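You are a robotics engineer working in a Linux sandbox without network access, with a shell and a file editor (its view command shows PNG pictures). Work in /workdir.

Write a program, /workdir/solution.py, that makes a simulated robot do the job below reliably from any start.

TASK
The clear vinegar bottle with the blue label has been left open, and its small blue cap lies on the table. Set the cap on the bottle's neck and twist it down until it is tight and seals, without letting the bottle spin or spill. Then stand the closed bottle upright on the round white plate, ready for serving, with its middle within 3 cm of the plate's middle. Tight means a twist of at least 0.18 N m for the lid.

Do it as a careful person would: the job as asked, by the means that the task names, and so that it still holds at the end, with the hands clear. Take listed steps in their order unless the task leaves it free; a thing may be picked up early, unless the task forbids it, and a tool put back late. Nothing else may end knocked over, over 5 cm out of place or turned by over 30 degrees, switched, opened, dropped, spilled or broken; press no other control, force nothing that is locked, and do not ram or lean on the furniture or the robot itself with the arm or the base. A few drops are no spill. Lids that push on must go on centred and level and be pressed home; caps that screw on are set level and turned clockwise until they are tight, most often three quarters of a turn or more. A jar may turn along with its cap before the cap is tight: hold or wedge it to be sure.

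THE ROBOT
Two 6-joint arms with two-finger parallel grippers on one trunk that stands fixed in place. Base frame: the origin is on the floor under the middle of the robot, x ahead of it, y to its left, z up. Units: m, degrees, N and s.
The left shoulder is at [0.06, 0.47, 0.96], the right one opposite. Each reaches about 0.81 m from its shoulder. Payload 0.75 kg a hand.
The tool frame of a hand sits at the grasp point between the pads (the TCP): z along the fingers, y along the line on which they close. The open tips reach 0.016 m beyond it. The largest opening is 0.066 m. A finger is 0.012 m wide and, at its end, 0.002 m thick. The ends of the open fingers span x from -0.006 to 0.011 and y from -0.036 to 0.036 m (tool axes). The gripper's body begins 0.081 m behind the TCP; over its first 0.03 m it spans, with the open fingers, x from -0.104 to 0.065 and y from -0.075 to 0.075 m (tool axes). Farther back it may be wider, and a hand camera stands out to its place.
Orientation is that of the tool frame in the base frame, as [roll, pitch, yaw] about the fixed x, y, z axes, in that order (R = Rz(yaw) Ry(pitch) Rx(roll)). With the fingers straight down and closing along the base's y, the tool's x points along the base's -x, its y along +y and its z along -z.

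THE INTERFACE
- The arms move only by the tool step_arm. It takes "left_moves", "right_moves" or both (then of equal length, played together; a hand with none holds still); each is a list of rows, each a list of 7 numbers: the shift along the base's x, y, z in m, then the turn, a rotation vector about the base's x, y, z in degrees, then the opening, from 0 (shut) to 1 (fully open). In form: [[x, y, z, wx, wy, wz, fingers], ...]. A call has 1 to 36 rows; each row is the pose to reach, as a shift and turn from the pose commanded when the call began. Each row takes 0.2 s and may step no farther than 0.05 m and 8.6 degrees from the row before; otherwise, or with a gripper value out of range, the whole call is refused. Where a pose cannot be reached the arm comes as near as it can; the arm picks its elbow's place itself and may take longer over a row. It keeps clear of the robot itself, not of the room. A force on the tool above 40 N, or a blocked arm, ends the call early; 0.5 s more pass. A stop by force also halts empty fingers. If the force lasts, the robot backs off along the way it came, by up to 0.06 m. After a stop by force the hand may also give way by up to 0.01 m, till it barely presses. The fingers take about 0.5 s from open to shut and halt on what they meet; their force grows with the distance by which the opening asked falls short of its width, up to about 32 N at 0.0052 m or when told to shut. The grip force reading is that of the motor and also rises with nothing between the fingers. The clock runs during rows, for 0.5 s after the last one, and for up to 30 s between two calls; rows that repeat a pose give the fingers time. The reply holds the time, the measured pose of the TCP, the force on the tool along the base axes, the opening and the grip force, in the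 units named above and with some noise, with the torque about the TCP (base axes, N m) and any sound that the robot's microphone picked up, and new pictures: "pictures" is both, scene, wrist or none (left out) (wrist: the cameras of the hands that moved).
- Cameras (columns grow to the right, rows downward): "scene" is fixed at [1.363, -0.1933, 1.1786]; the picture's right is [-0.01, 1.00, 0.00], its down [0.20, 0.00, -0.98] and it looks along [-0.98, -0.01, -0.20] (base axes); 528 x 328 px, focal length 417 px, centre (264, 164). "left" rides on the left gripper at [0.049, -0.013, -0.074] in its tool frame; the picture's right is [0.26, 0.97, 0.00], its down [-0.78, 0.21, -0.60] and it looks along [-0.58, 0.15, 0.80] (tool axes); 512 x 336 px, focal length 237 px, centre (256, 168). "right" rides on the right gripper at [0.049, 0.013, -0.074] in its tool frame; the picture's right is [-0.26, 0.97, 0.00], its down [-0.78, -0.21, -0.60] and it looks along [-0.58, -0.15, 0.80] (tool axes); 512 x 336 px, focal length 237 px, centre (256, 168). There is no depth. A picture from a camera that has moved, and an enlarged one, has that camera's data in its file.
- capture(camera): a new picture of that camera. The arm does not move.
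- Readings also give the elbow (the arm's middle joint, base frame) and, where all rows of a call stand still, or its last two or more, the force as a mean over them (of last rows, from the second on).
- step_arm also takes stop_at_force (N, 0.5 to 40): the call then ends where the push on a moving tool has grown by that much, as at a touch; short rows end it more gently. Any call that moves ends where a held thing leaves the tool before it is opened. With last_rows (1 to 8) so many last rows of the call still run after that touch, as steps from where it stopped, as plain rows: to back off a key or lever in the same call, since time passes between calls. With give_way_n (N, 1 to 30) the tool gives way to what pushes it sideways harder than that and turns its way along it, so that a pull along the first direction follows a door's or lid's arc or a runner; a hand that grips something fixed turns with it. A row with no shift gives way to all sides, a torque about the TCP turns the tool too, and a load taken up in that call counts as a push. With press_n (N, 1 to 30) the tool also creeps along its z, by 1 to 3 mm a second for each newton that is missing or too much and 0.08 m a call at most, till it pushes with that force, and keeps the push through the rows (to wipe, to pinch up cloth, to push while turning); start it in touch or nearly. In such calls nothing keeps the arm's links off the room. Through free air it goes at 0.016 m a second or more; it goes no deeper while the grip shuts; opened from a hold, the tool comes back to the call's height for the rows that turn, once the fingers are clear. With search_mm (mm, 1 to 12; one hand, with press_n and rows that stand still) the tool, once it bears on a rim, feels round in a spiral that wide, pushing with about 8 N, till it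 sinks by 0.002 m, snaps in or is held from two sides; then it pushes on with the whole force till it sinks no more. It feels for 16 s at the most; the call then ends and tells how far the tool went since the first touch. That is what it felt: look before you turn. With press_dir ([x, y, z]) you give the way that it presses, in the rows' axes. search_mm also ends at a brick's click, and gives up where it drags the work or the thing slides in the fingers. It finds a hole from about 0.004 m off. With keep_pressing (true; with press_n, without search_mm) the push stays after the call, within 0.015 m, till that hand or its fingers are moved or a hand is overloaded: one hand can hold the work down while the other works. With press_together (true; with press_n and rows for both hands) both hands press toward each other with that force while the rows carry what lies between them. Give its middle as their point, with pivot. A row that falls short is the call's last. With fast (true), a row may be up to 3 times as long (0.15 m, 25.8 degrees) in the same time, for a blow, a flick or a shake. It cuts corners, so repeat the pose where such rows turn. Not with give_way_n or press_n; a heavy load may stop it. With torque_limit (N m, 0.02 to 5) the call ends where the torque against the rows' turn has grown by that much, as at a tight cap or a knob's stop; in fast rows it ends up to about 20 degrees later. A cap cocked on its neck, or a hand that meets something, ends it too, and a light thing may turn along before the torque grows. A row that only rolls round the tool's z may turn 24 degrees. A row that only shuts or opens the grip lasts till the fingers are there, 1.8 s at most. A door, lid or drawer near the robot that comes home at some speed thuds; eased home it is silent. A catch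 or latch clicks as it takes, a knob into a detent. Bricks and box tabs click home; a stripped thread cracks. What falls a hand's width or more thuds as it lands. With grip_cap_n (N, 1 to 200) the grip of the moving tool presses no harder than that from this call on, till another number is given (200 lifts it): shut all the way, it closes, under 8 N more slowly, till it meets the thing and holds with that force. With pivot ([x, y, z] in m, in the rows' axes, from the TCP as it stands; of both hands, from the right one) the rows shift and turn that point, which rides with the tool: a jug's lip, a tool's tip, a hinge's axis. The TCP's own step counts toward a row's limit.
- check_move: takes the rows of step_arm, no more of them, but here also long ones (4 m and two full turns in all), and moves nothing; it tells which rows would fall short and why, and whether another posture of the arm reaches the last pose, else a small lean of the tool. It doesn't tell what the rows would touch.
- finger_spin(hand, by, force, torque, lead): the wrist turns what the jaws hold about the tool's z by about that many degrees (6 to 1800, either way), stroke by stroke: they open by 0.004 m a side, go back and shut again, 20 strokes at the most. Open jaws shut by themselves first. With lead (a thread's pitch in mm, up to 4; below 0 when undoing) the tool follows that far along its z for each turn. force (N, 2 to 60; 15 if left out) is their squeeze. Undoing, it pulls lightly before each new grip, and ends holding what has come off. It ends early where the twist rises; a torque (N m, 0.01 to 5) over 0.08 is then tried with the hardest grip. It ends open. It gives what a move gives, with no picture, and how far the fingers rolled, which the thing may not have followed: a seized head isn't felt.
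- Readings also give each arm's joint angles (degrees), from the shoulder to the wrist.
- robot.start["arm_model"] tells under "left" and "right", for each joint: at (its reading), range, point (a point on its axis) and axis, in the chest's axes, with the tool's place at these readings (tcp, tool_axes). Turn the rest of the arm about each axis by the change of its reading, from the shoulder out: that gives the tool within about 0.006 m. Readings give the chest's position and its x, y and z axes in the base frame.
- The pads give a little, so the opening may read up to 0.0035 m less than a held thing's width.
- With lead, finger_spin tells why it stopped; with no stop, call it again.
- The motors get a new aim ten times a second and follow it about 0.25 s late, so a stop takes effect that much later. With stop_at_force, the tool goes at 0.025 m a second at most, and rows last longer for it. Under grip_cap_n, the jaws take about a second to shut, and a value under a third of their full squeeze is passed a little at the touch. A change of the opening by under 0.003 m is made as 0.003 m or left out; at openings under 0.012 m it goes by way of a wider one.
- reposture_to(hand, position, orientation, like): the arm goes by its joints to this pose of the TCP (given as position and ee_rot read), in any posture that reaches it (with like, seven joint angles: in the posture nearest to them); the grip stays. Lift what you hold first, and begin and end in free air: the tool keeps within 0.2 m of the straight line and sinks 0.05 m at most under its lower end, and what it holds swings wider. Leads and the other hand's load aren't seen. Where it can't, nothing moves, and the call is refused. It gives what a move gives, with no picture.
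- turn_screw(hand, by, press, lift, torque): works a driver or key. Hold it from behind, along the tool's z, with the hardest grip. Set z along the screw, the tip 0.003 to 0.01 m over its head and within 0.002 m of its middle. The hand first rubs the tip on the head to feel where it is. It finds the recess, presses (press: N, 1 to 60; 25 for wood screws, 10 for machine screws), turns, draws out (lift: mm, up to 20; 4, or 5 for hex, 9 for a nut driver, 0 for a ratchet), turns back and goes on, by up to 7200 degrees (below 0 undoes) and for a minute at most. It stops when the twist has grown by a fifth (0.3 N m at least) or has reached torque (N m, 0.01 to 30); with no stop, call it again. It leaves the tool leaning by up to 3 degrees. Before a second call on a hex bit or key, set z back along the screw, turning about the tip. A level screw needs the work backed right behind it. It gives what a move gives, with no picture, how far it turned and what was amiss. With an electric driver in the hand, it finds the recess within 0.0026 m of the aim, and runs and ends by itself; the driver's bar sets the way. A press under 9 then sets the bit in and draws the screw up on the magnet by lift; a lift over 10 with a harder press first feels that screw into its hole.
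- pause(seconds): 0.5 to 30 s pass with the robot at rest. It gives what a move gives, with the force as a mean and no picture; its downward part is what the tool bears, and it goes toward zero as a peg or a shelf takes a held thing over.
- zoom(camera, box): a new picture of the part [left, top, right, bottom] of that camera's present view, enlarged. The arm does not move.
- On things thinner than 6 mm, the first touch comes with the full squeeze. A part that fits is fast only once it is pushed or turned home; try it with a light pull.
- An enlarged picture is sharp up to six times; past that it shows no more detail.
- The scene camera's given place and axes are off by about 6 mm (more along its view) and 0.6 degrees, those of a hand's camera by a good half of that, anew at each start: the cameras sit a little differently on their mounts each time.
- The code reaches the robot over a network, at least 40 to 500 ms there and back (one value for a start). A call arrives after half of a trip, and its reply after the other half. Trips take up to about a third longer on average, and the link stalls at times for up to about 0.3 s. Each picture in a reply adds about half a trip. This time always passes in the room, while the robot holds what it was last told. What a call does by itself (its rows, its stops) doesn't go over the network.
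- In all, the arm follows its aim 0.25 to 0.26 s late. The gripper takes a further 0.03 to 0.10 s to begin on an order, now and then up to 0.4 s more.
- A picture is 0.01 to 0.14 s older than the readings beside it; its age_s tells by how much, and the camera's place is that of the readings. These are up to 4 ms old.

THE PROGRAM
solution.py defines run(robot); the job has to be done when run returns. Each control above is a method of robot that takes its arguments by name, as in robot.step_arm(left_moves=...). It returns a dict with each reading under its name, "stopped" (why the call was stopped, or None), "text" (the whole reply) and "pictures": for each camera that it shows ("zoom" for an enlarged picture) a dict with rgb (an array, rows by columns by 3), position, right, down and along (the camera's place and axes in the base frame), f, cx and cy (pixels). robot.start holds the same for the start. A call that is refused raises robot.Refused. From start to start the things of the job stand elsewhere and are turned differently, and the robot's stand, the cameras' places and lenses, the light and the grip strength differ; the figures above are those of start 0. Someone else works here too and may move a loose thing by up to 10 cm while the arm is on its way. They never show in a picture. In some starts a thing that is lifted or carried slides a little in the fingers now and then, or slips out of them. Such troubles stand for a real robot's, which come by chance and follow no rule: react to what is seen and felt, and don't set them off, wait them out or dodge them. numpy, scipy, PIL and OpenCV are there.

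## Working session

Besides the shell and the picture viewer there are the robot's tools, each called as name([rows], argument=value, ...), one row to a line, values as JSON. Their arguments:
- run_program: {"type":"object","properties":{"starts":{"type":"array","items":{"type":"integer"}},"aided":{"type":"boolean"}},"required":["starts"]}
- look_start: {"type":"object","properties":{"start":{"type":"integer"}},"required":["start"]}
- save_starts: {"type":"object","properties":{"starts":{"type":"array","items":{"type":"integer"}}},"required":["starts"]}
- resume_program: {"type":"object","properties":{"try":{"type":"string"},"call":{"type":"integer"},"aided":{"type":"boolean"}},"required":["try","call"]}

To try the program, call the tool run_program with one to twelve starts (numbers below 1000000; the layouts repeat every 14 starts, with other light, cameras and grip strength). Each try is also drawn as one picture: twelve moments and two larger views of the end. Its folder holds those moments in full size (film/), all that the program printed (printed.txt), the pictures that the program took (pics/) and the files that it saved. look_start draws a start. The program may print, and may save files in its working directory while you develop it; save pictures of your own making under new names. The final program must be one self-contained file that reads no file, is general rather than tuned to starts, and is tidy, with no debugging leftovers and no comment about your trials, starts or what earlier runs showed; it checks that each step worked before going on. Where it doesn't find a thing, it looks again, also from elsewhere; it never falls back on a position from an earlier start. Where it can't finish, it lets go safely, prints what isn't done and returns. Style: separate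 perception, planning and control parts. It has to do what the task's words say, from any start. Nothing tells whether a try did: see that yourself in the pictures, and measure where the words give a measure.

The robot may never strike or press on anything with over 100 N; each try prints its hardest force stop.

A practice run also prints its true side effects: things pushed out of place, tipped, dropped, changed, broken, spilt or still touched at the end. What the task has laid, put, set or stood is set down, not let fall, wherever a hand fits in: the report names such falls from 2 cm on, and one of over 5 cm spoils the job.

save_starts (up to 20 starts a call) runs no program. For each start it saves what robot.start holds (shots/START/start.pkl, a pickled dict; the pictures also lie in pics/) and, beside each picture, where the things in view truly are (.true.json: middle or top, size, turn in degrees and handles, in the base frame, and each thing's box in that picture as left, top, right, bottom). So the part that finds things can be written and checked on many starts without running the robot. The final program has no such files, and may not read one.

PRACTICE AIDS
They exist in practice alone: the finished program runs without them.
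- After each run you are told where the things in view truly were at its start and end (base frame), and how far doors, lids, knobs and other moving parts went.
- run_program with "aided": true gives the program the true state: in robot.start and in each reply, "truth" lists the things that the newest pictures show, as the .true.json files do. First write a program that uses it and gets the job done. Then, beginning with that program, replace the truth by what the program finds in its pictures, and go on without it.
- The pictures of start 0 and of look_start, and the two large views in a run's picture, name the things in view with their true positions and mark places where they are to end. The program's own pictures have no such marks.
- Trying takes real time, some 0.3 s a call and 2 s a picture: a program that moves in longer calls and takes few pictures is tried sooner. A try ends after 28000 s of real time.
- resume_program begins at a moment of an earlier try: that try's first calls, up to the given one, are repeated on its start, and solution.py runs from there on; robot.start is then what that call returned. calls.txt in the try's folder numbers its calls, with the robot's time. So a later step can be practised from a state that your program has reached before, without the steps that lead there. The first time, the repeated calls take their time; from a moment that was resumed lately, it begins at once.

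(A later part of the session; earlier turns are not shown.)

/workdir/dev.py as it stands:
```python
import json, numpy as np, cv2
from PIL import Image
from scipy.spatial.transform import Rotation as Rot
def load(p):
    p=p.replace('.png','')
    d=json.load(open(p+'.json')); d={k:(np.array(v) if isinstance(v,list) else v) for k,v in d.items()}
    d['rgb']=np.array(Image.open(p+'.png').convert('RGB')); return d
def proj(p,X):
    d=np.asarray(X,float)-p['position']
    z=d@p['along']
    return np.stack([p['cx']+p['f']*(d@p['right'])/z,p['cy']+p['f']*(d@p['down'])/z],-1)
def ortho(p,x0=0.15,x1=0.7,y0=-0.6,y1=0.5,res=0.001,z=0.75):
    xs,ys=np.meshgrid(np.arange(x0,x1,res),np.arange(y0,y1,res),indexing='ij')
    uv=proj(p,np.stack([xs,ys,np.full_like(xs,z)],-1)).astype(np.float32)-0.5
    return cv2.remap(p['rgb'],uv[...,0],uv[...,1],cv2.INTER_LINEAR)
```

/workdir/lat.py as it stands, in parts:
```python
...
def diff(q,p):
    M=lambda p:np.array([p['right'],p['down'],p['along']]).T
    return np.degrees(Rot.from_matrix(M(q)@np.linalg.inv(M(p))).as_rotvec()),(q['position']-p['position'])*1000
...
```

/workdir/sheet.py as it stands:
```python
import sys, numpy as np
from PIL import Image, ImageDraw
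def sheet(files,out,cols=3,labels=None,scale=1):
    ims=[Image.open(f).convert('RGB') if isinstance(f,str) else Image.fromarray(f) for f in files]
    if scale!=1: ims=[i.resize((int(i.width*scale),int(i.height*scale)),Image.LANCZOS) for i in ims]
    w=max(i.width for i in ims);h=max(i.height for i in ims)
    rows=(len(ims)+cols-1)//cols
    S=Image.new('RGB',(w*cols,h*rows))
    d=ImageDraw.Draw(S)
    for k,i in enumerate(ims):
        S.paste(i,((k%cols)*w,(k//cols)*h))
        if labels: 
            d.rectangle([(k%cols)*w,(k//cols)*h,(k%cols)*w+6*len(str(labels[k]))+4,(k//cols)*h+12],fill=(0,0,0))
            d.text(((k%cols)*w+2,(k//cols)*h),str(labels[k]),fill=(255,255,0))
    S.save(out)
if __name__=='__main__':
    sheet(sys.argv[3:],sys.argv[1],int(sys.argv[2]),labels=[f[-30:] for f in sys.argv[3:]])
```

View /workdir/view/a.png

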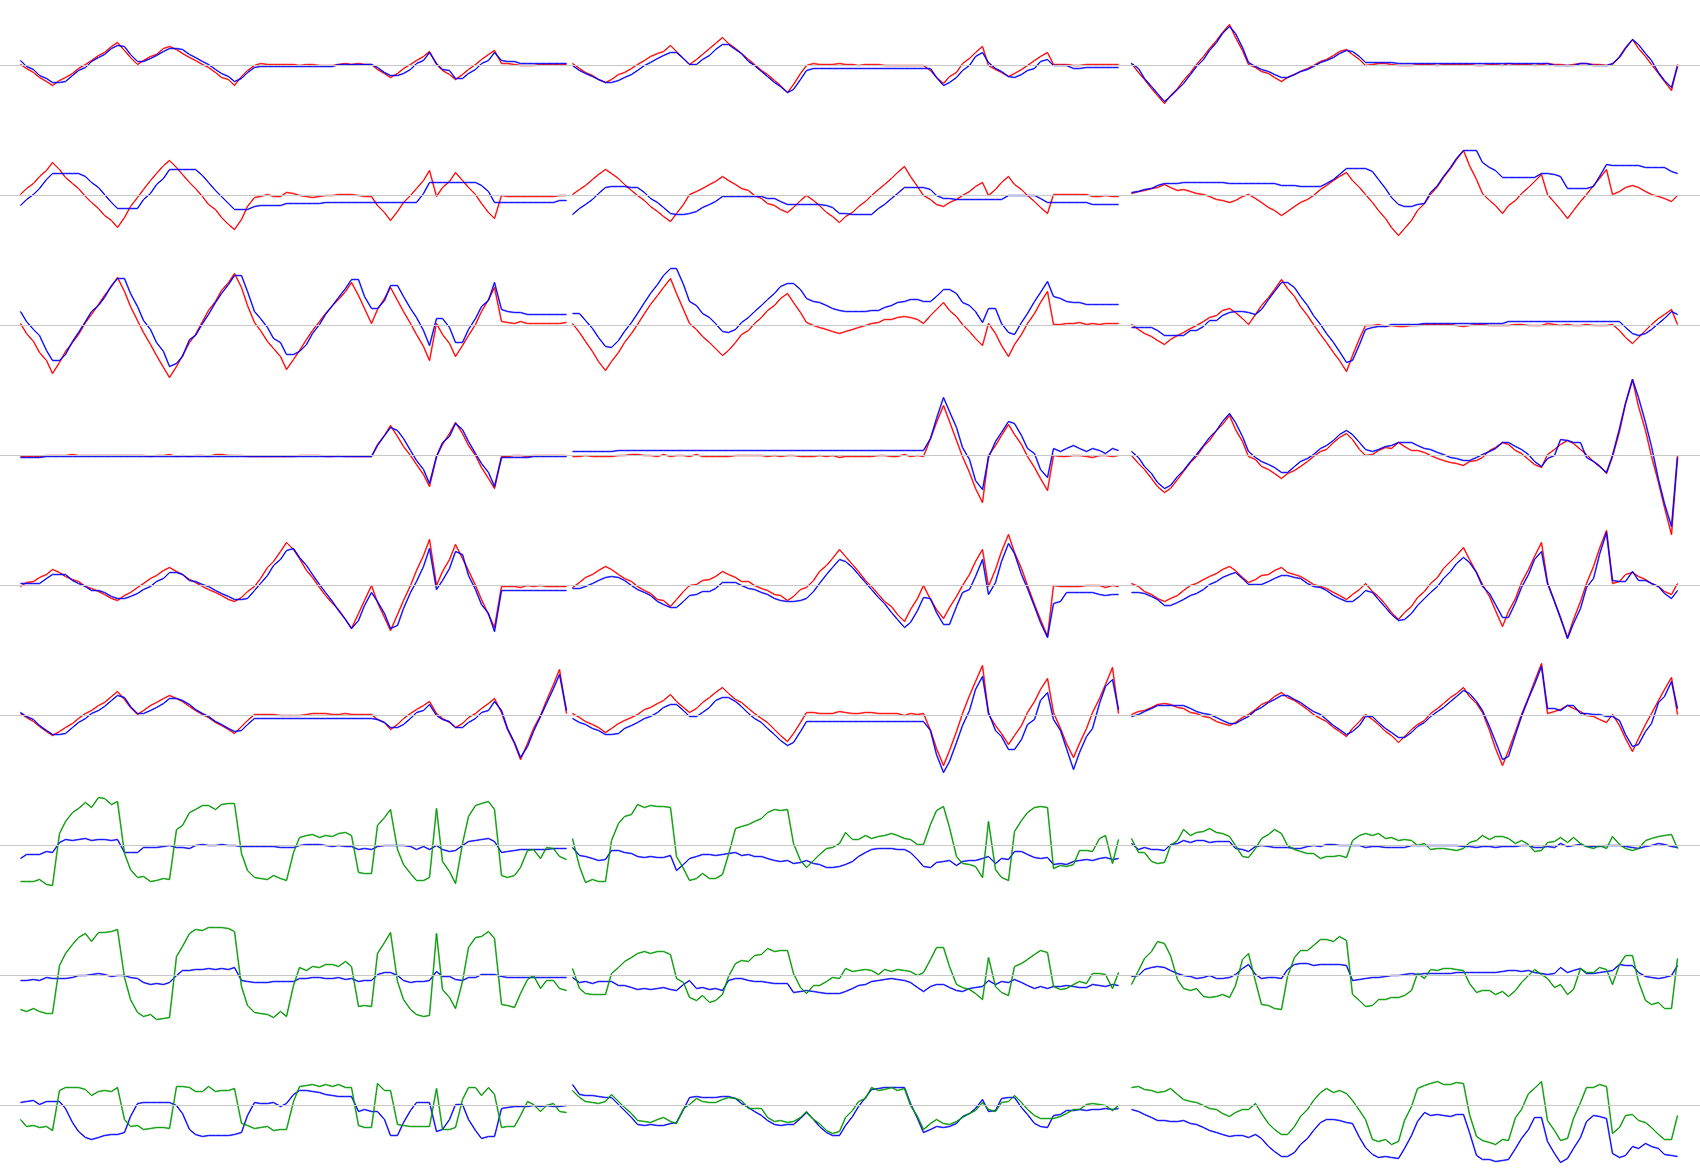

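```bash
cd /workdir; mkdir -p src; cat > src/a_head.py <<'E'
"""Screw the blue cap onto the vinegar bottle, then stand the bottle on the white plate.

The left hand holds the bottle by its neck from the side; the right hand fetches the cap and
turns it tight from above. The joint readings are several degrees off, so every picture is
levelled on the tablecloth's regular print and every close move is steered by the hand's camera.
"""
import cv2
import numpy as np
from scipy.spatial.transform import Rotation

# ------------------------------------------------------------------ sizes of the things (m)
TABLE_Z = 0.75
CLOTH_WAVES = np.array([20.0, 21.25])  # repeats of the print per metre, along x and y
CAP_RADIUS, CAP_HEIGHT = 0.0156, 0.018
CAP_PROFILE = ((CAP_RADIUS, -0.0088), (CAP_RADIUS, 0.0076), (0.0145, 0.0089))  # radius, height
RING_PROFILE = ((0.0156, -0.002), (0.0156, 0.002))  # the blue ring under the bottle's thread
RING_HEIGHT, MOUTH_HEIGHT = 0.2155, 0.233  # over the bottle's foot
NECK_RADIUS, BOTTLE_RADIUS = 0.013, 0.033
LABEL_HEIGHTS = (0.02, 0.118)
PLATE_RADIUS, PLATE_RIM, PLATE_FLOOR = 0.099, 0.02, 0.009

# ------------------------------------------------------------------ the robot
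FULL_GAP = 0.066
SHOULDER = {"left": np.array([0.06, 0.47]), "right": np.array([0.06, -0.47])}
CAMERA_PLACE = {"left": np.array([0.049, -0.013, -0.074]), "right": np.array([0.049, 0.013, -0.074])}
CAMERA_AXES = {  # rows: the picture's right, down and along, in tool axes
    side: np.array([[s * 0.2559, 0.9667, 0.0], [-0.7759, s * 0.2053, -0.5965], [-0.5767, s * 0.1527, 0.8026]])
    for side, s in (("left", 1), ("right", -1))}
FINGER_OUTLINE = np.array([  # tool x, y outward from the pad, tool z
    [-0.0079, 0.0017, -0.004], [-0.0013, 0.0, 0.016], [0.0087, 0.0, 0.016],
    [0.0087, 0.0016, 0.016], [0.0126, 0.0105, -0.004]])
JOINT_PLAY = np.radians([0.22, 0.9, 0.45, 0.24, 0.36, 0.25])  # half the band in which friction holds a joint
UP = np.array([0.0, 0.0, 1.0])


class Trouble(Exception):
    """A step of the job could not be done."""


def norm(v):
    return float(np.linalg.norm(v))


def unit(v):
    return np.asarray(v, float) / np.linalg.norm(v, axis=-1, keepdims=True)


def at_height(place, z):
    return np.array([place[0], place[1], z])


def apart(a, b):
    """Level distance between two places."""
    return norm(np.asarray(a)[:2] - np.asarray(b)[:2])


def angle_between(a, b):
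    return float(np.degrees(np.arccos(np.clip(unit(a) @ unit(b), -1, 1))))


E
cat > src/b_view.py <<'E'
# ================================================================== PERCEPTION
class View:
    """A picture with its camera's place and axes."""

    def __init__(self, picture, position=None, axes=None):
        self.picture = picture
        self.rgb = np.asarray(picture["rgb"], np.float32)
        self.f = float(picture["f"])
        self.centre = np.array([picture["cx"], picture["cy"]], float)
        self.size = np.array(self.rgb.shape[1::-1])
        self.position = np.array(picture["position"] if position is None else position, float)
        if axes is None:
            axes = Rotation.from_matrix([picture[k] for k in ("right", "down", "along")]).as_matrix()
        self.axes = axes

    def moved(self, turn, shift):
        return View(self.picture, self.position + shift, self.axes @ Rotation.from_rotvec(turn).as_matrix().T)

    def depth(self, points):
        return (points - self.position) @ self.axes[2]

    def project(self, points):
        local = (np.asarray(points, float) - self.position) @ self.axes.T
        return self.centre + self.f * local[..., :2] / np.maximum(local[..., 2:], 1e-3)

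    def ray(self, pixels):
        flat = (np.asarray(pixels, float) - self.centre) / self.f
        return flat @ self.axes[:2] + self.axes[2]

    def on_plane(self, pixels, z):
        ray = self.ray(pixels)
        return self.position + ray * (z - self.position[2]) / ray[..., 2:]

    def shows(self, points, margin=1):
        pixels = self.project(points)
        return np.all((pixels > margin) & (pixels < self.size - margin), axis=-1) & (self.depth(points) > 0.02)

    def log_grey(self):
        return np.log(self.rgb.mean(axis=2) + 25)

    def blue(self):
        """How much bluer than grey each pixel is."""
        red, green, blue = np.moveaxis(self.rgb, 2, 0)
        return blue - np.maximum(red, green)


def sample(image, pixels):
    """The image at these pixel coordinates (any shape, last axis column and row)."""
    pixels = np.asarray(pixels, np.float32)
    flat = np.clip(pixels.reshape(-1, 2) - 0.5, -9, 9999)
    padded = np.resize(flat, (len(flat) // 1024 + 1, 1024, 2))
    values = cv2.remap(image, padded, None, cv2.INTER_LINEAR, borderMode=cv2.BORDER_REPLICATE)
    return values.ravel()[:len(flat)].reshape(pixels.shape[:-1])


def blur(image, sigma):
    return cv2.GaussianBlur(image, (0, 0), sigma)


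def robust_solve(rows, values, weights, scale):
    """Weighted least squares that discounts outliers; also gives the weights that remain."""
    kept = weights
    for _ in range(6):
        solution = np.linalg.solve((rows.T * kept) @ rows + 1e-6 * np.eye(rows.shape[1]), (rows.T * kept) @ values)
        kept = weights / (1 + ((rows @ solution - values) / scale) ** 2)
    return solution, kept


class Cloth:
    """Finds a camera's true tilt, heading and height from the regular print of the tablecloth."""

    STEP, CELL = 0.002, 6

    def __init__(self):
        x, y = np.meshgrid(0.1 + self.STEP * np.arange(312), -0.66 + self.STEP * np.arange(660), indexing="ij")
        self.grid = np.stack([x, y, np.full_like(x, TABLE_Z)], axis=-1)
        self.nodes = self._shrink(self.grid)
        self.vectors = np.array([CLOTH_WAVES, CLOTH_WAVES * [1, -1]])
        self.carriers = {n: [np.exp(-2j * np.pi * n * self.grid[..., :2] @ k).astype(np.complex64)
                             for k in self.vectors] for n in (1, 2)}

    def _shrink(self, image):
        size = (image.shape[1] // self.CELL, image.shape[0] // self.CELL)
        return cv2.resize(image, size, interpolation=cv2.INTER_AREA)

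    def waves(self, view, harmonic, window):
        """The print's two diagonal waves at each node, and how clearly both show there (0 to 1)."""
        seen = view.shows(self.grid).astype(np.float32)
        flat = sample(blur(view.log_grey(), 0.6), view.project(self.grid)) * seen
        detail = np.clip(flat - blur(flat, 5) / np.maximum(blur(seen, 5), 1e-3), -0.7, 0.7) * seen

        def local(image):
            return blur(self._shrink(np.ascontiguousarray(image)), window / self.STEP / self.CELL)

        contrast = np.sqrt(local(detail ** 2)) + 0.03
        waves = [(local(detail * c.real) + 1j * local(detail * c.imag)) / contrast for c in self.carriers[harmonic]]
        clear = np.clip((np.minimum(abs(waves[0]), abs(waves[1])) - 0.08) / 0.1, 0, 1) ** 2
        return waves, clear * (local(seen) > 0.9)

    def _sensitivity(self, view):
        """How each node slides on the table as the camera turns about x, y, z and rises."""
        rays = self.nodes - view.position
        motions = [np.cross(axis, rays) for axis in np.eye(3)] + [np.broadcast_to(UP, rays.shape)]
        return np.stack([(m - rays * m[..., 2:] / rays[..., 2:])[..., :2] for m in motions], axis=-1)

    def _refine(self, view, harmonic, window, by_slope):
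        """One step; the phase's slope needs no close guess, the phase itself is more exact."""
        waves, clear = self.waves(view, harmonic, window)
        slide = self._sensitivity(view)
        rows, values, weights = [], [], []
        for index, wave in enumerate(waves):
            phase = 2 * np.pi * harmonic * np.einsum("k,ijkl->ijl", self.vectors[index], slide)
            if by_slope:
                for a, b in ((np.s_[:-1], np.s_[1:]), (np.s_[:, :-1], np.s_[:, 1:])):
                    rows.append((phase[b] - phase[a]).reshape(-1, 4))
                    values.append(np.angle(wave[b] * np.conj(wave[a])).ravel())
                    weights.append((clear[a] * clear[b]).ravel())
            else:
                offset = np.broadcast_to(np.eye(2)[index], clear.shape + (2,))
                rows.append(np.concatenate([phase, offset], axis=-1).reshape(-1, 6))
                values.append(np.angle(wave * np.conj((wave * clear).sum())).ravel())
                weights.append(clear.ravel())
        rows, values, weights = (np.concatenate(part) for part in (rows, values, weights))
        used = weights > 0
        if weights.sum() < 30:
            return view, 0.0, 0.0
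        step, kept = robust_solve(rows[used], values[used], weights[used], 0.05 if by_slope else 0.15)
        return view.moved(step[:3], step[3] * UP), kept.sum() / 2, kept.sum() / weights.sum()

    def level(self, view):
        """The view with its camera corrected, or None where too little of the cloth shows."""
        fine = [(2, 0.018, True), (2, 0.018, False), (2, 0.015, False)]
        for steps in (fine, [(1, 0.025, True)] * 2 + fine, [(2, 0.012, True)] * 3 + fine):
            result = view
            for step in steps:
                result, nodes, agreement = self._refine(result, *step)
            if nodes > 110 and agreement > 0.68 and abs(result.position[2] - view.position[2]) < 0.035:
                return result
        return None


def camera_place_on_hand(picture, side, gap):
    """Where the hand's camera really sits in the tool frame, from the outline of the fingertips."""
    view = View(picture, np.zeros(3), CAMERA_AXES[side])
    points, normals = [], []
    for sign in (1, -1):
        corners = FINGER_OUTLINE * [1, sign, 1] + [0, sign * gap / 2, 0]
        for start, count in ((0, 30), (1, 20), (3, 30)):
            ends = corners[start:start + 2]
            along = np.diff(view.project(ends - CAMERA_PLACE[side]), axis=0)[0]
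            points.append(ends[0] + np.linspace(0.08, 0.92, count)[:, None] * (ends[1] - ends[0]))
            normals.append(np.tile(sign * unit([along[1], -along[0]]), (count, 1)))
    points, normals = np.concatenate(points), np.concatenate(normals)
    place, grey = CAMERA_PLACE[side], view.log_grey()
    for step, count, reach in ((0.0008, 12, 2.0), (0.0003, 5, 1.2), (0.0001, 4, 1.0)):
        ticks = step * np.arange(-count, count + 1)
        places = place + np.stack(np.meshgrid(ticks, ticks, ticks), axis=-1).reshape(-1, 3)
        pixels, image = view.project(points - places[:, None]), blur(grey, reach / 2.5)
        outside, inside, deep = (sample(image, pixels + k * reach * normals) for k in (1, -1, -3))
        score = (np.clip(outside - inside, -0.5, 0.5) - np.minimum(abs(deep - inside), 0.5)).mean(axis=1)
        place = places[score.argmax()]
    return place, float(score.max())


E
cat > src/c_fit.py <<'E'
def circle(axis, count):
    first = unit(np.cross(axis, [1.0, 0, 0] if abs(axis[0]) < 0.9 else [0, 1.0, 0]))
    angles = np.linspace(0, 2 * np.pi, count, endpoint=False)[:, None]
    return np.cos(angles) * first + np.sin(angles) * np.cross(axis, first)


def silhouette(view, centre, axis, profile, count=120):
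    """Points on the outline of a round body (as offsets from its centre) and their outward normals."""
    body = np.concatenate([radius * circle(axis, 72) + height * axis for radius, height in profile])
    pixels = view.project(centre + body)
    hull = cv2.convexHull(pixels.astype(np.float32), returnPoints=False)[:, 0]
    hull = np.append(hull, hull[0])
    edges = np.diff(pixels[hull], axis=0)
    run = np.append(0, np.cumsum(np.linalg.norm(edges, axis=1)))
    ticks = (np.arange(count) + 0.5) / count * run[-1]
    offsets = np.stack([np.interp(ticks, run, body[hull, k]) for k in range(3)], axis=1)
    normals = unit(edges[np.searchsorted(run, ticks) - 1][:, ::-1] * [1, -1])
    outward = np.sum(normals * (view.project(centre + offsets) - pixels.mean(axis=0)))
    return offsets, normals * np.sign(outward)


class Fit:
    """A round blue body as seen: its centre, its axis and the share of its outline that was found."""

    def __init__(self, centre, axis, support):
        self.centre, self.axis, self.support = centre, axis, support


def fit_blue_body(view, profile, centre, axis=UP, search=0.01, visible=None, height_known=False, tilts=False):
    """Fit a round blue body's outline to the picture, starting within `search` of the guess."""
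    blue = blur(view.blue(), 0.7)
    scale = view.f / view.depth(centre)
    width = max(1.0, 0.0005 * scale)

    def outline(centre, axis):
        offsets, normals = silhouette(view, centre, axis, profile)
        keep = np.ones(len(offsets), bool) if visible is None else visible(centre, offsets)
        return offsets[keep], normals[keep]

    def edge_step(pixels, normals, reach):
        return sample(blue, pixels - reach * normals) - sample(blue, pixels + reach * normals)

    offsets, normals = outline(centre, axis)
    if len(offsets) < 20 or not view.shows(centre, -search * scale):
        return Fit(centre, axis, 0.0)
    ticks = np.arange(-search, search + 1e-6, 0.0007)
    shifts = np.stack(np.meshgrid(ticks, ticks), axis=-1).reshape(-1, 2) * scale
    shifts = shifts[np.linalg.norm(shifts, axis=1) <= search * scale + 1]
    middle, best = view.project(centre), -np.inf
    spokes = view.project(centre + offsets[::2]) - middle
    for size in (0.88, 0.94, 1.0, 1.06, 1.13):
        steps = edge_step(middle + size * spokes + shifts[:, None], normals[::2], max(1.0, 0.0009 * scale))
        score = np.clip(steps, -10, 45).mean(axis=1)
        if score.max() > best:
            best, shift, depth = score.max(), shifts[score.argmax()], view.depth(centre) / size
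    known_z = centre[2]
    centre = view.position + view.ray(middle + shift) * depth
    for reach in (0.0025, 0.0016, 0.001, 0.001, 0.001):
        offsets, normals = outline(centre, axis)
        pixels = view.project(centre + offsets)
        ticks = np.linspace(-1, 1, 41) * max(2.0, reach * scale)
        steps = edge_step(pixels[:, None] + ticks[:, None] * normals[:, None], normals[:, None], width)
        peak = steps.max(axis=1)
        top = np.maximum(steps - 0.7 * peak[:, None], 0) + 1e-6
        found = top @ ticks / top.sum(axis=1)
        weights = np.clip((peak - 8) / 20, 0, 1) * view.shows(centre + offsets, 2 * width)
        if weights.sum() < 8:
            return Fit(centre, axis, 0.0)
        leans = circle(axis, 4)[:2]
        motions = [np.tile(d, (len(offsets), 1)) for d in np.eye(3)] + [np.cross(d, offsets) / 0.02 for d in leans]
        rows = np.stack([np.sum((view.project(centre + offsets + 1e-4 * m) - pixels) * normals, axis=1)
                         for m in motions], axis=1) / 1e-4 / scale
        pins = np.diag([0, 0, 30.0 * height_known] + [0.1 if tilts else 1e3] * 2)
        tolerance = max(0.00015, 0.5 / scale)
        step, kept = np.zeros(5), weights
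        for _ in range(6):
            step = np.linalg.solve((rows.T * kept) @ rows + pins ** 2 + 1e-3 * np.eye(5),
                                   (rows.T * kept) @ found / scale + pins[2] ** 2 * (known_z - centre[2]))
            kept = weights / (1 + ((rows @ step - found / scale) / tolerance) ** 4)
        centre = centre + step[:3]
        axis = Rotation.from_rotvec(step[3:] @ leans / 0.02).apply(axis)
    return Fit(centre, axis, float(kept.mean()))


def fit_ring(view, guess, axis=UP, **options):
    """The ring on the bottle's neck; its far side is left out, as the glass distorts it."""
    def near_side(centre, offsets):
        toward = view.position - centre
        return offsets @ unit(toward - (toward @ axis) * axis) > -0.004

    return fit_blue_body(view, RING_PROFILE, guess, axis, visible=near_side, **options)


def fit_cap(view, guess, axis=UP, **options):
    return fit_blue_body(view, CAP_PROFILE, guess, axis, **options)


E
cat > src/f_hand.py <<'E'
# ================================================================== CONTROL
class Hand:
    """One arm. Its poses are the readings, corrected by what its camera last saw of the cloth."""

    def __init__(self, rig, side):
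        self.rig, self.side = rig, side
        self.model = rig.robot.start["arm_model"][side]
        self.camera_place = CAMERA_PLACE[side]
        self.turn_error, self.height_error = Rotation.identity(), 0.0
        self.slack = np.zeros(6)  # how far each joint's command leads the joint
        self.opening = 1.0

    def read(self, name):
        return self.rig.readings[f"{self.side}_{name}"]

    @property
    def position(self):
        return np.array(self.read("position")) + self.height_error * UP

    @property
    def rotation(self):
        return self.turn_error * Rotation.from_euler("xyz", self.read("ee_rot"), degrees=True)

    @property
    def gap(self):
        return self.read("finger_gap")

    def to_base(self, point):
        return self.position + self.rotation.apply(point)

    def to_tool(self, point):
        return self.rotation.inv().apply(point - self.position)

    # -------------------------------------------------------------- seeing
    def calibrate(self, picture):
        place, score = camera_place_on_hand(picture, self.side, self.gap)
        if score > 0.12:
            self.camera_place = place
        return score > 0.12

    def view(self, picture):
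        return View(picture, self.to_base(self.camera_place), CAMERA_AXES[self.side] @ self.rotation.as_matrix().T)

    def look(self, picture=None):
        """A new picture; where it shows the cloth, the hand's pose is corrected by it."""
        picture = picture or self.rig.call("capture", camera=self.side)["pictures"][self.side]
        level = self.rig.cloth.level(self.view(picture))
        if level is not None:
            rotation = Rotation.from_matrix(level.axes.T @ CAMERA_AXES[self.side])
            self.turn_error = rotation * self.rotation.inv() * self.turn_error
            self.height_error += level.position[2] - self.to_base(self.camera_place)[2]
        debug('look', self.side, None if level is None else np.degrees(self.turn_error.as_rotvec()), self.height_error * 1000)
        return self.view(picture)

    def zoom(self, view, point, half_size):
        return self.view(self.rig.zoom(self.side, view, point, half_size))

    # -------------------------------------------------------------- moving
    def jacobian(self):
        """The tool's shift and turn for a turn of each of the six joints."""
        model, angles = self.model, self.read("joint angles")
        turn, shift, axes, points = Rotation.identity(), np.zeros(3), [], []
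        for axis, point, at, angle in zip(model["axis"], model["point"], model["at"], angles):
            if any(axis):
                axes.append(turn.apply(unit(axis)))
                points.append(turn.apply(point) + shift)
                turn = turn * Rotation.from_rotvec(unit(axis) * np.radians(angle - at))
                shift = points[-1] - turn.apply(point)
        tcp = turn.apply(model["tcp"]) + shift
        return np.vstack([np.cross(axes, tcp - np.array(points)).T, np.transpose(axes)])

    def in_joints(self, twist):
        jacobian = self.jacobian()
        return np.linalg.solve(jacobian.T @ jacobian + 1e-5 * np.eye(6), jacobian.T @ twist)

    def twist_to(self, position, rotation):
        return np.append(position - self.position, (rotation * self.rotation.inv()).as_rotvec())

    def step(self, twists, **options):
        """Run rows (shift in m, turn in radians) and keep track of the joints' slack."""
        position, rotation = self.position, self.rotation
        rows = [[*map(float, t[:3]), *map(float, np.degrees(t[3:])), float(self.opening)] for t in twists]
        reply = self.rig.call("step_arm", **{f"{self.side}_moves": rows}, **options)
        went = -self.twist_to(position, rotation)
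        moved = self.in_joints(went)
        held = np.clip(self.slack + self.in_joints(twists[-1] - went), -JOINT_PLAY, JOINT_PLAY)
        self.slack = np.where(abs(moved) > np.radians(0.15), np.sign(moved) * JOINT_PLAY, held)
        return reply

    def move(self, position, rotation=None, speed=0.15, **options):
        """Go straight to a pose, first taking up the slack of the joints that have to turn."""
        twist = self.twist_to(position, self.rotation if rotation is None else rotation)
        wanted = self.in_joints(twist)
        take_up = np.where(abs(wanted) > np.radians(0.06), np.sign(wanted) * JOINT_PLAY - self.slack, 0)
        lead = self.jacobian() @ take_up
        count = int(np.clip(np.ceil(max(1.4 * norm(twist[:3]) / (0.2 * speed), norm(twist[3:]) / 0.085)), 1, 34))
        ramp = np.arange(1, count + 1) / count
        ramp = 0.3 * ramp + 0.7 * (1 - np.cos(np.pi * ramp)) / 2
        reply = self.step([lead] + [lead + k * twist for k in ramp] + [lead + twist], **options)
        debug('  move', self.side, position, 'err', (self.position - position) * 1000,
              np.degrees(self.twist_to(position, rotation or self.rotation)[3:]), self.read('contact_force'), reply['stopped'])
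        return reply

    def settle(self, position, rotation, tolerance=0.0008, tries=5, **options):
        """Move, and correct until the readings agree."""
        for _ in range(tries):
            reply = self.move(position, rotation, **options)
            error = self.twist_to(position, rotation)
            if reply["stopped"] or (norm(error[:3]) < tolerance and norm(error[3:]) < 12 * tolerance):
                break
        return reply

    def grip(self, gap, **options):
        self.opening = gap / FULL_GAP
        return self.step([np.zeros(6)] * 3, **options)

    def reposture(self, position, rotation, like):
        angles = (self.turn_error.inv() * rotation).as_euler("xyz", degrees=True)
        self.rig.call("reposture_to", hand=self.side, position=[float(v) for v in position],
                      orientation=[float(v) for v in angles], like=[float(v) for v in like])
        self.slack = np.zeros(6)


class Rig:
    """The robot with its latest readings."""

    def __init__(self, robot):
        self.robot, self.readings, self.cloth = robot, dict(robot.start), Cloth()
        self.left, self.right = Hand(self, "left"), Hand(self, "right")

    def call(self, control, **arguments):
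        reply = getattr(self.robot, control)(**arguments)
        self.readings.update(reply)
        record(control, arguments, reply)
        return reply

    def zoom(self, camera, view, point, half_size):
        """An enlarged picture of what lies within half_size of a point."""
        half = np.clip(view.f * half_size / view.depth(point), view.size[1] / 12, view.size[1] / 2.2)
        half = half * view.size / view.size[1]
        middle = np.clip(view.project(point), half, view.size - half)
        box = [int(round(v)) for v in (*(middle - half), *(middle + half))]
        return self.call("zoom", camera=camera, box=box)["pictures"]["zoom"]


E
cat > src/dbg.py <<'E'
import pickle, warnings
LOG = []
def debug(*a):
    with np.printoptions(precision=4 , suppress=True, linewidth=200):
        print(f'[{len(LOG)}]', *[np.round(x, 4 if np.abs(x).max() < 1.3 and 0 else 4) if isinstance(x, (np.ndarray, float)) else x for x in a])
def record(control, arguments, reply):
    LOG.append((control, arguments, reply))
def note(*a):
    NOTES.append((len(LOG), *a))
NOTES = []
def dump():
    pickle.dump((LOG, NOTES), open('log.pkl', 'wb'))
E
cat > t1.py <<'E'
import pickle, time
from sheet import sheet
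for f in ('a_head','b_view','c_fit'): exec(open(f'src/{f}.py').read())
np.set_printoptions(suppress=True,precision=4,linewidth=200)
L=pickle.load(open('runs/003_start2/log.pkl','rb'))
cloth=Cloth(); I=[]
def draw(v,fit,prof):
    im=v.rgb.astype(np.uint8).copy(); o,n=silhouette(v,fit.centre,fit.axis,prof)
    for u in v.project(fit.centre+o): cv2.circle(im,((u-.5)*16).astype(int),8,(255,0,0),-1,cv2.LINE_AA,4)
    return im
for i in (33,35,37,39,41):
    t=time.time(); v=cloth.level(View(L[i]['pictures']['left'])); print(time.time()-t)
    z=View(L[i+1]['pictures']['zoom'],v.position,v.axes)
    for w in (v,z):
        for hk in (False,True):
            t=time.time(); f=fit_ring(w,np.array([0.425,-0.003,0.9655]),search=0.03,height_known=hk); print(i,f.centre,f.support,time.time()-t)
    if i<39: I.append(draw(z,f,RING_PROFILE))
from dev import load
P='runs/002_start3/pics/'
for a,b,g,fn,pr in (('009_right','010_zoom',[0.39,-0.2,0.759],fit_cap,CAP_PROFILE),('014_right','015_zoom',[0.317,-0.046,0.9655],fit_ring,RING_PROFILE),('000_scene','003_zoom',[0.39,-0.2,0.759],fit_cap,CAP_PROFILE)):
    v=cloth.level(View(load(P+a))); z=View(load(P+b),v.position,v.axes)
    for w in (v,z):
        for hk in (False,True):
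            f=fn(w,np.array(g),search=0.02,height_known=hk); print(a,f.centre,f.support)
    f=fn(w,np.array(g),search=0.02,tilts=True); print(f.centre,f.axis,f.support)
    I.append(draw(z,f,pr))
sheet(I,'view/a.png',3)
E
python3 t1.py
```

```text
0.48403096199035645
33 [0.4398 0.0135 0.9639] 0.7917724345893643 0.04030966758728027
33 [0.4358 0.0169 0.9655] 0.7615118289553645 0.03374218940734863
33 [0.4395 0.0139 0.9643] 0.7891829708768628 0.03445720672607422
33 [0.4366 0.0163 0.9655] 0.7337363206629338 0.03224515914916992
0.448453426361084
35 [0.4332 0.02   0.9668] 0.8237700987665149 0.030910253524780273
35 [0.4366 0.0171 0.9655] 0.7983650161774534 0.028461694717407227
35 [0.4343 0.0194 0.9662] 0.6338771906693914 0.02966451644897461
35 [0.4361 0.0179 0.9655] 0.7082950245957927 0.028913021087646484
0.4485795497894287
37 [0.436  0.0191 0.9658] 0.8610374248974202 0.031403541564941406
37 [0.4366 0.0187 0.9655] 0.8249867999514678 0.031362056732177734
37 [0.4356 0.0193 0.9659] 0.7285331882868175 0.02960062026977539
37 [0.4362 0.0189 0.9655] 0.6822393536684012 0.029755353927612305
0.42147254943847656
39 [0.4368 0.0191 0.9656] 0.7597472284157707 0.03193354606628418
39 [0.4369 0.019  0.9655] 0.7611033950401374 0.03162074089050293
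39 [0.4594 0.0079 0.9604] 0.379812239409081 0.032857656478881836
39 [0.4515 0.012  0.9655] 0.3629236653374429 0.03313732147216797
0.4354286193847656
41 [0.4369 0.0192 0.9655] 0.7544905902220829 0.036893606185913086
41 [0.4369 0.0192 0.9655] 0.7545614065920238 0.038974761962890625
41 [0.4592 0.0084 0.9604] 0.368820513429188 0.039595603942871094
41 [0.4514 0.0125 0.9655] 0.35634537505195335 0.038410186767578125
009_right [ 0.3946 -0.209   0.758 ] 0.8144542048947109
009_right [ 0.3942 -0.2089  0.759 ] 0.751794433736576
009_right [ 0.3946 -0.2091  0.7579] 0.641836883241704
009_right [ 0.3941 -0.2089  0.759 ] 0.4774693996865105
[ 0.395  -0.2092  0.7572] [ 0.0686 -0.0132  0.9976] 0.7057330285021448
014_right [ 0.322  -0.0562  0.9678] 0.8973071439915107
014_right [ 0.3226 -0.0565  0.9655] 0.7997665488609618
014_right [ 0.3226 -0.0564  0.9661] 0.8967747447962693
014_right [ 0.3228 -0.0564  0.9655] 0.8647198086080543
[ 0.3226 -0.0563  0.966 ] [ 0.0296 -0.0011  0.9996] 0.9055166279129832
000_scene [ 0.3852 -0.2294  0.7429] 0.8916133279764324
000_scene [ 0.3929 -0.2041  0.759 ] 0.8407707962267196
000_scene [ 0.3914 -0.2082  0.756 ] 0.7597993682932284
000_scene [ 0.3929 -0.2035  0.759 ] 0.6868244068114263
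[ 0.3929 -0.2034  0.7591] [ 0.0054 -0.0198  0.9998] 0.800513116211332
```

View /workdir/view/a.png

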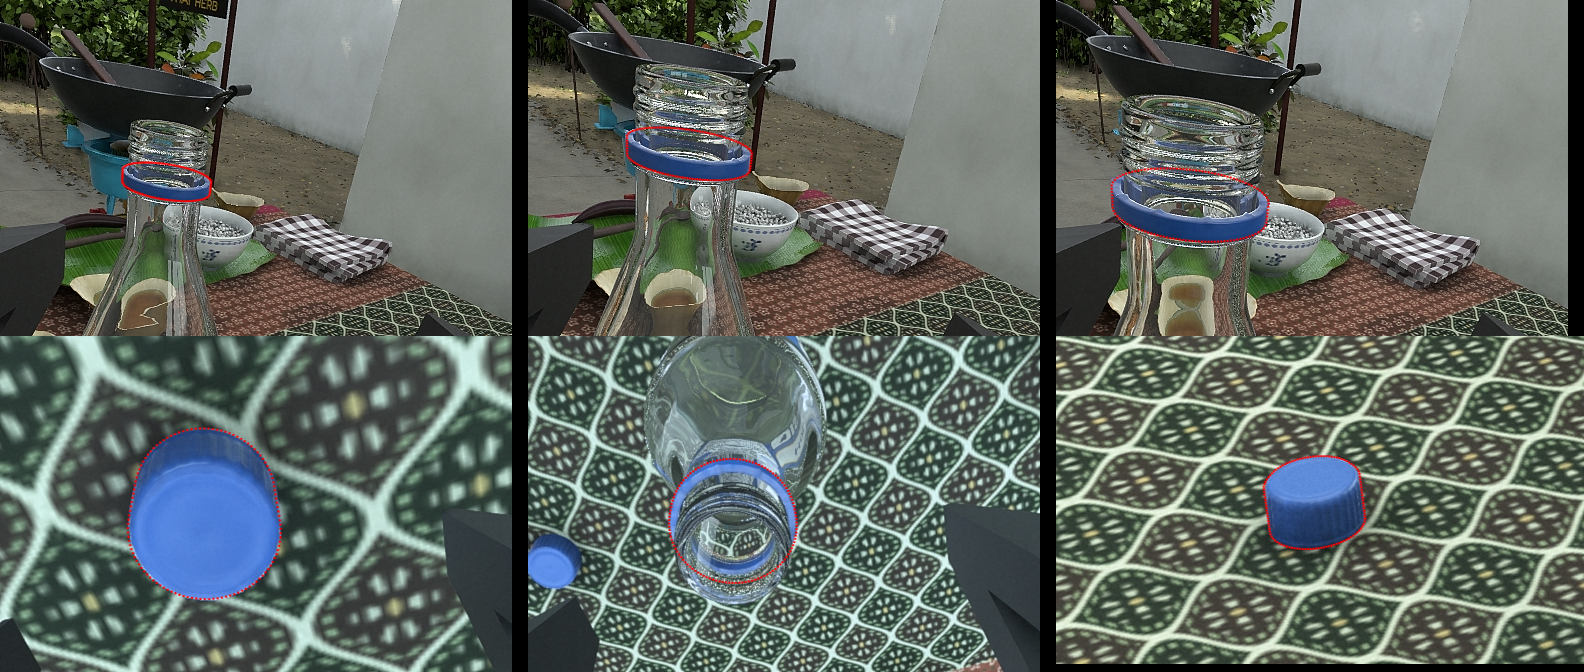

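```bash
cd /workdir; cat > src/x1.py <<'E'
def pointing_down(heading):
    return Rotation.from_euler("ZY", [heading, 180], degrees=True)
def pointing_level(heading):
    return Rotation.from_euler("ZYZ", [heading, 90, 180], degrees=True)
def bearing(a, b):
    return float(np.degrees(np.arctan2(b[1] - a[1], b[0] - a[0])))
def shot(rig, *cams):
    for c in cams:
        p = rig.call('capture', camera=c)['pictures'][c]
def run(robot):
    try: job(robot)
    finally: dump()
def job(robot):
    rig = Rig(robot); L, R = rig.left, rig.right
    T = {t['name']: t for t in robot.start['truth']}
    bottle = at_height(T['vinegar bottle']['centre'], 0.75); cap = np.array(T['lid']['centre']); plate = np.array(T['side plate']['centre'])
    for h in (L, R):
        h.calibrate(robot.start['pictures'][h.side]); h.look(robot.start['pictures'][h.side])
    R.move(np.array([0.33, -0.33, 1.1]), pointing_down(0))
    ring = bottle + RING_HEIGHT * UP
    head = bearing(SHOULDER['left'], ring) + 12; rot = pointing_level(head); ahead = rot.apply(UP)
    L.move(at_height(L.position, 1.15))
    L.reposture(at_height(ring - 0.16 * ahead, 1.15), rot, [60, 10, 0, 130, -160, 50, 0])
    L.look()
    G = np.array([0.0155, 0, 0.003])
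    for back, search in ((0.14, 0.035), (0.07, 0.02), (0.03, 0.008), (0, 0.006), (0, 0.004)):
        L.settle(ring - rot.apply(G) - back * ahead, rot, tolerance=0.001 if back < 0.05 else 0.005)
        v = L.look(); f = fit_ring(v, ring, search=search); debug('ring', f.centre, f.support, L.to_tool(f.centre) * 1000)
        ring = f.centre
    L.grip(0.034); L.grip(0.0, grip_cap_n=200); debug(L.gap, L.read('grip_force'), L.read('contact_force'))
    def ringlook():
        v = L.look(); f = fit_ring(v, L.to_base(G), search=0.01); debug('ring', f.centre, f.support, L.to_tool(f.centre) * 1000, L.gap, L.read('contact_force'), [(t['centre'], t['tilt'], t['yaw']) for t in rig.readings['truth'] if t['name'].startswith('vin')]); return f
    ringlook()
    z0 = L.position[2]
    L.move(L.position + 0.02 * UP, rot, speed=0.05); ringlook(); shot(rig, 'scene')
    W = np.array([0.335, -0.06, 0])
    head = bearing(SHOULDER['left'], W) + 12; rot = pointing_level(head)
    L.settle(at_height(W, z0 + 0.012), rot, tolerance=0.003, speed=0.08); ringlook()
    for k in (0.008, 0.004, 0.0, -0.002):
        L.move(at_height(W, z0 + k), rot, speed=0.03); f = ringlook()
    ring = f.centre
    down = pointing_down(0)
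    for up, search in ((0.12, 0.03), (0.04, 0.01), (0.0, 0.006), (0, 0.004)):
        R.settle(at_height(cap, 0.771 + up), down, tolerance=0.0008 if up < 0.05 else 0.005)
        v = R.look(); f = fit_cap(v, cap, search=search); debug('cap', f.centre, f.support, R.to_tool(f.centre) * 1000); cap = f.centre
    R.grip(0.04); R.grip(0.0); debug(R.gap, R.read('grip_force'))
    C = np.array([0, 0, 0.012])
    def caplook():
        v = R.look(); z = R.zoom(v, R.to_base(C + [0, 0, 0.015]), 0.04)
        f = fit_cap(z, R.to_base(C), -R.rotation.apply(UP), search=0.005, tilts=True); debug('cap', R.to_tool(f.centre) * 1000, R.rotation.inv().apply(f.axis), f.support, R.gap, [(t['centre'], t['tilt'], t['yaw']) for t in rig.readings['truth'] if t['name'] == 'lid'])
        return z, f
    caplook()
    R.move(R.position + 0.05 * UP, down); caplook()
    R.move(at_height(R.position, 1.04), down)
    for up, search in ((0.035, 0.03), (0.02, 0.008), (0.008, 0.004), (0.004, 0.004)):
        R.settle(ring + (0.0175 + 0.021 + up) * UP, down, tolerance=0.0008)
        z, c = caplook(); f = fit_ring(z, ring, search=search); debug('ring', f.centre, f.support, (c.centre - f.centre) * 1000); ring = f.centre
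    def sidelook():
        v = L.look(); z = L.zoom(v, L.to_base(G + [0.012, 0, 0]), 0.03)
        debug([(t['name'][:4], t['centre'], t['tilt'], t['yaw']) for t in rig.readings['truth'] if t['name'][:3] in ('lid', 'vin')], R.position, R.gap, R.read('contact_force'), R.read('torque'))
    sidelook()
    r = R.step([np.zeros(6)] * 15, press_n=5); print(r['text']); sidelook(); caplook()
    r = rig.call('finger_spin', hand='right', by=720, force=25, torque=0.3, lead=3); print(r['text']); sidelook(); shot(rig, 'scene', 'right')
E
cat > build.sh <<'E'
#!/bin/sh
out=solution.py; : > $out
for f in "$@"; do cat src/$f.py >> $out; done
python3 -m py_compile $out
E
chmod +x build.sh; ./build.sh a_head dbg b_view c_fit f_hand x1
```

```text
(no output)
```

run_program(starts=[2], aided=true)

```text
start 2: the program ran to its end; ended at 171 s after 99 calls; force stops 0; side effects: vinegar/cap on the floor; vinegar is still touched; picture: runs/005_start2/film.png
truly, at the start (base frame, m): vinegar bottle middle [0.425, -0.003, 0.866], turned -37.0 degrees; side plate middle [0.366, 0.193, 0.76], turned 160.0 degrees; lid middle [0.39, -0.2, 0.759], turned -90.0 degrees
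truly, at the end (base frame, m): vinegar bottle middle [0.324, -0.08, 0.867], turned -47.0 degrees; side plate middle [0.366, 0.193, 0.76], turned 160.0 degrees; water cup middle [0.618, -0.003, 0.774], turned -122.0 degrees; palm syrup cup middle [0.662, -0.146, 0.77], turned -110.0 degrees; tamarind cup middle [0.633, 0.162, 0.772], turned -104.0 degrees
], 1, -103.0)]
[87] ring [ 0.3584 -0.0712  1.0422] 0.6877 [0.5241 0.2217 5.1038]
[88] look left None 4.0215
[89] [('vine', [0.325, -0.08, 0.867], 2, -46.0), ('lid', [0.358, -0.074, 1.046], 1, -103.0)] [ 0.3578 -0.0712  1.0602] 0.0296 [2.8, 6.3, 7.9] [-0.42, 0.16, -0.08]
clock: 132.4
left_position: [0.3361, -0.0613, 0.9584]
left_ee_rot: [70.7, -83.3, 62.6]
left_contact_force: [2.2, -0.4, 21.2]
left_mean force: [2.59, -0.44, 21.36]
left_torque: [0.18, -0.25, 0.09]
left_finger_gap: 0.0238
left_grip_force: 33.0
left_joint angles: [70.2, 33.3, 0.0, 105.9, -150.9, 55.4, -12.2]
left_elbow: [0.1332, 0.2681, 1.1778]
right_position: [0.3605, -0.0709, 0.9999]
right_ee_rot: [-178.4, 1.7, 179.4]
right_contact_force: [11.5, 16.8, 6.3]
right_mean force: [8.02, 12.25, 6.83]
right_torque: [-0.39, 0.14, 0.0]
right_finger_gap: 0.0296
right_grip_force: 32.9
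right_joint angles: [53.9, 29.8, 0.0, 58.5, -2.3, 92.0, 54.4]
right_elbow: [0.178, -0.3082, 1.1911]
right joints allow a turn about the tool's z of: [120.0, -230.0]
chest position: [0.0001, -0.0001, 0.9598]
chest axes: [[1.0, 0.0, 0.0002], [0.0, 1.0, 0.0], [-0.0002, 0.0, 1.0]]
[91] look left None 4.0215
[92] [('vine', [0.325, -0.08, 0.867], 2, -47.0), ('lid', [0.361, -0.074, 0.987], 3, -103.0)] [ 0.3605 -0.0709  1.001 ] 0.0296 [11.5, 16.8, 6.3] [-0.39, 0.14, 0.0]
[93] look right [0.7672 2.7365 0.2373] 0.898
[94] cap [-1.2947  0.1114 13.0847] [-0.0065  0.0551 -0.9985] 0.5918 0.0296 [([0.361, -0.074, 0.987], 3, -103.0)]
clock: 167.9
left_position: [0.3359, -0.0613, 0.9587]
left_ee_rot: [70.6, -83.3, 62.7]
left_contact_force: [-0.7, 1.2, 0.4]
left_torque: [-0.03, -0.07, 0.01]
left_finger_gap: 0.0238
left_grip_force: 32.8
left_joint angles: [70.2, 33.3, 0.0, 105.9, -150.9, 55.4, -12.3]
left_elbow: [0.1332, 0.2681, 1.1778]
right_position: [0.3592, -0.0727, 1.0394]
right_ee_rot: [178.5, 1.8, 103.2]
right_contact_force: [-9.0, -13.1, -9.4]
right_torque: [0.28, -0.25, 0.03]
right_finger_gap: 0.0659
right_grip_force: 0.1
right_joint angles: [53.9, 30.0, 0.0, 50.7, -2.3, 99.3, 130.3]
right_elbow: [0.179, -0.3071, 1.1899]
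chest position: [0.0002, -0.0001, 0.9598]
chest axes: [[1.0, 0.0, 0.0], [0.0, 1.0, 0.0], [0.0, 0.0, 1.0]]
heard: thud, thud, thud
stopped: the force on the tool changed by as much as was asked; the commanded pose is now the measured one
fingers rolled: 100.0
strokes: 2
[96] look left None 4.0215
[97] [('vine', [0.324, -0.08, 0.867], 1, -47.0)] [ 0.3592 -0.0727  1.0403] 0.0659 [-9.0, -13.1, -9.4] [0.28, -0.25, 0.03]
```

```bash
cd /workdir; grep -v "^\(left\|right\|chest\|clock\)" runs/005_start2/printed.txt | grep -v "  move" | head -52 | cut -c1-220; cat > lv.py <<'E'
import sys, pickle, numpy as np
from sheet import sheet
L,N=pickle.load(open(sys.argv[1]+'/log.pkl','rb'))
I=[(i+1,c,p['rgb']) for i,(k,a,r) in enumerate(L) for c,p in (r.get('pictures') or {}).items()]
if len(sys.argv)<3: print(' '.join(f'{i}{c[0]}' for i,c,_ in I))
else:
    want=[int(x) for x in sys.argv[3:]]
    sel=[x for w in want for x in I if x[0]==w]
    cols=int(sys.argv[2])
    sheet([x[2] for x in sel],'view/a.png',cols,[x[:2] for x in sel],scale=min(1,3/cols))
E
python3 lv.py runs/005_start2
```

```text
[0] look left [ 2.9594 -2.7991 -3.7581] -0.0977
[0] look right [1.0874 2.5148 0.5519] 1.7485
[4] look left [ 3.8691 -5.6986 -1.9057] 7.8745
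[6] look left [ 2.8252 -4.1271 -4.353 ] 4.3162
[6] ring [0.4382 0.0123 0.9657] 0.8643 [ 18.9301 -25.1536 144.5736]
[9] look left [ 3.3171 -4.3635 -4.1132] 4.4479
[9] ring [0.4384 0.0124 0.9653] 0.7738 [18.4662  1.664  72.3381]
[12] look left [ 3.5217 -4.529  -3.8596] 4.3227
[12] ring [0.4372 0.0142 0.966 ] 0.7234 [15.9904 -0.6679 31.0897]
[18] look left [ 3.6854 -4.6044 -3.6171] 4.1252
[18] ring [0.437  0.0144 0.9661] 0.843 [15.0119  1.6821  2.6362]
[23] look left [ 3.6656 -4.6445 -3.6513] 3.7359
[23] ring [0.4371 0.0143 0.966 ] 0.8257 [15.6852  0.327   2.7886]
[25] 0.0246 33.6 [0.0, -1.1, 5.6]
[26] look left [ 3.6479 -4.621  -3.6961] 4.274
[26] ring [0.437  0.0145 0.9666] 0.7274 [17.5444  0.0101  2.8865] 0.0246 [0.0, -1.1, 5.6] [([0.425, -0.003, 0.866], 0, -37.0)]
[28] look left [ 3.7369 -4.6642 -3.8694] 4.0215
[28] ring [0.435  0.0148 0.9663] 0.748 [17.2097 -0.0317  2.2603] 0.0246 [7.1, -9.2, -16.6] [([0.424, -0.002, 0.867], 0, -37.0)]
[33] look left None 4.0215
[33] ring [ 0.3386 -0.0658  0.9636] 0.5957 [-0.0354  1.1321  6.863 ] 0.0242 [-5.6, 16.6, 1.0] [([0.327, -0.079, 0.867], 3, -44.0)]
[35] look left None 4.0215
[35] ring [ 0.3405 -0.0657  0.9633] 0.5853 [-0.2073  1.1273  7.0412] 0.0242 [0.3, -2.1, 5.9] [([0.327, -0.079, 0.867], 3, -45.0)]
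[37] look left None 4.0215
[37] ring [ 0.3393 -0.0654  0.9634] 0.5908 [-0.0878  1.134   6.8245] 0.0242 [1.0, 3.8, 11.2] [([0.327, -0.079, 0.867], 3, -45.0)]
[39] look left None 4.0215
[39] ring [ 0.3409 -0.068   0.9634] 0.6089 [0.102  1.1588 6.8702] 0.0242 [-1.1, 10.1, 13.8] [([0.328, -0.08, 0.867], 2, -45.0)]
[41] look left None 4.0215
[41] ring [ 0.34   -0.0679  0.9632] 0.636 [-0.0074  1.2081  6.9665] 0.0242 [5.9, -7.9, 22.1] [([0.327, -0.08, 0.867], 2, -46.0)]
[44] look right [ 1.2924  2.0149 -1.1255] 1.8883
[44] cap [ 0.3908 -0.1979  0.7575] 0.7978 [ -0.8805   1.0311 131.6598]
[48] look right [ 0.9654  1.9881 -1.6853] 1.022
[48] cap [ 0.3901 -0.1971  0.7584] 0.7618 [ 0.9645  1.4528 51.1387]
[54] look right [ 0.884   1.7755 -1.8748] 0.941
[54] cap [ 0.389 -0.197  0.759] 0.6957 [-0.7038  0.8148 11.9172]
[58] look right [ 0.8316  1.7688 -1.902 ] 0.8573
[58] cap [ 0.389  -0.1965  0.7589] 0.6252 [-0.2893  0.2704 11.5137]
[60] 0.0304 32.8
[61] look right None 0.8573
[62] cap [-1.1389  0.0968 10.6603] [ 0.052   0.0916 -0.9944] 0.6193 0.0304 [([0.39, -0.202, 0.76], 0, -90.0)]
[64] look right [ 1.1015  1.9578 -1.5791] 1.3929
[65] cap [-1.3825 -0.1156 10.6033] [-0.0223  0.0281 -0.9994] 0.6136 0.0304 [([0.392, -0.198, 0.811], 0, -90.0)]
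[69] look right [0.6751 2.6757 0.5471] 1.6001
[70] cap [-0.9101  0.1954 12.863 ] [ 0.0611  0.0898 -0.9941] 0.6246 0.0296 [([0.34, -0.07, 1.023], 2, -100.0)]
[70] ring [ 0.3403 -0.0679  1.0192] 0.6483 [0.4894 0.288  4.8491]
[76] look right [0.576  2.6068 0.9277] 1.2851
[77] cap [-1.1059  0.1369 12.9327] [ 0.0289  0.076  -0.9967] 0.6315 0.0296 [([0.339, -0.071, 1.066], 2, -102.0)]
[77] ring [ 0.3527 -0.0708  1.022 ] 0.1255 [-12.8901   2.7794  44.117 ]
[83] look right [0.7132 2.6338 0.8285] 1.0524
[84] cap [-1.0635  0.152  12.8852] [ 0.0425  0.0822 -0.9957] 0.6322 0.0296 [([0.355, -0.072, 1.054], 1, -102.0)]
[84] ring [ 0.3581 -0.0706  1.0177] 0.121 [-2.7087  2.1542 37.2505]
[86] look right [0.753  2.635  0.7985] 1.1216
[87] cap [-1.1452  0.1064 12.9579] [ 0.0242  0.0753 -0.9969] 0.6424 0.0296 [([0.358, -0.074, 1.047], 1, -103.0)]
4l 6l 9l 12l 18l 23l 26l 28l 29s 33l 35l 37l 39l 41l 44r 48r 54r 58r 61r 62z 64r 65z 69r 70z 76r 77z 83r 84z 86r 87z 88l 89z 91l 92z 93r 94z 96l 97z 98s 99r
```

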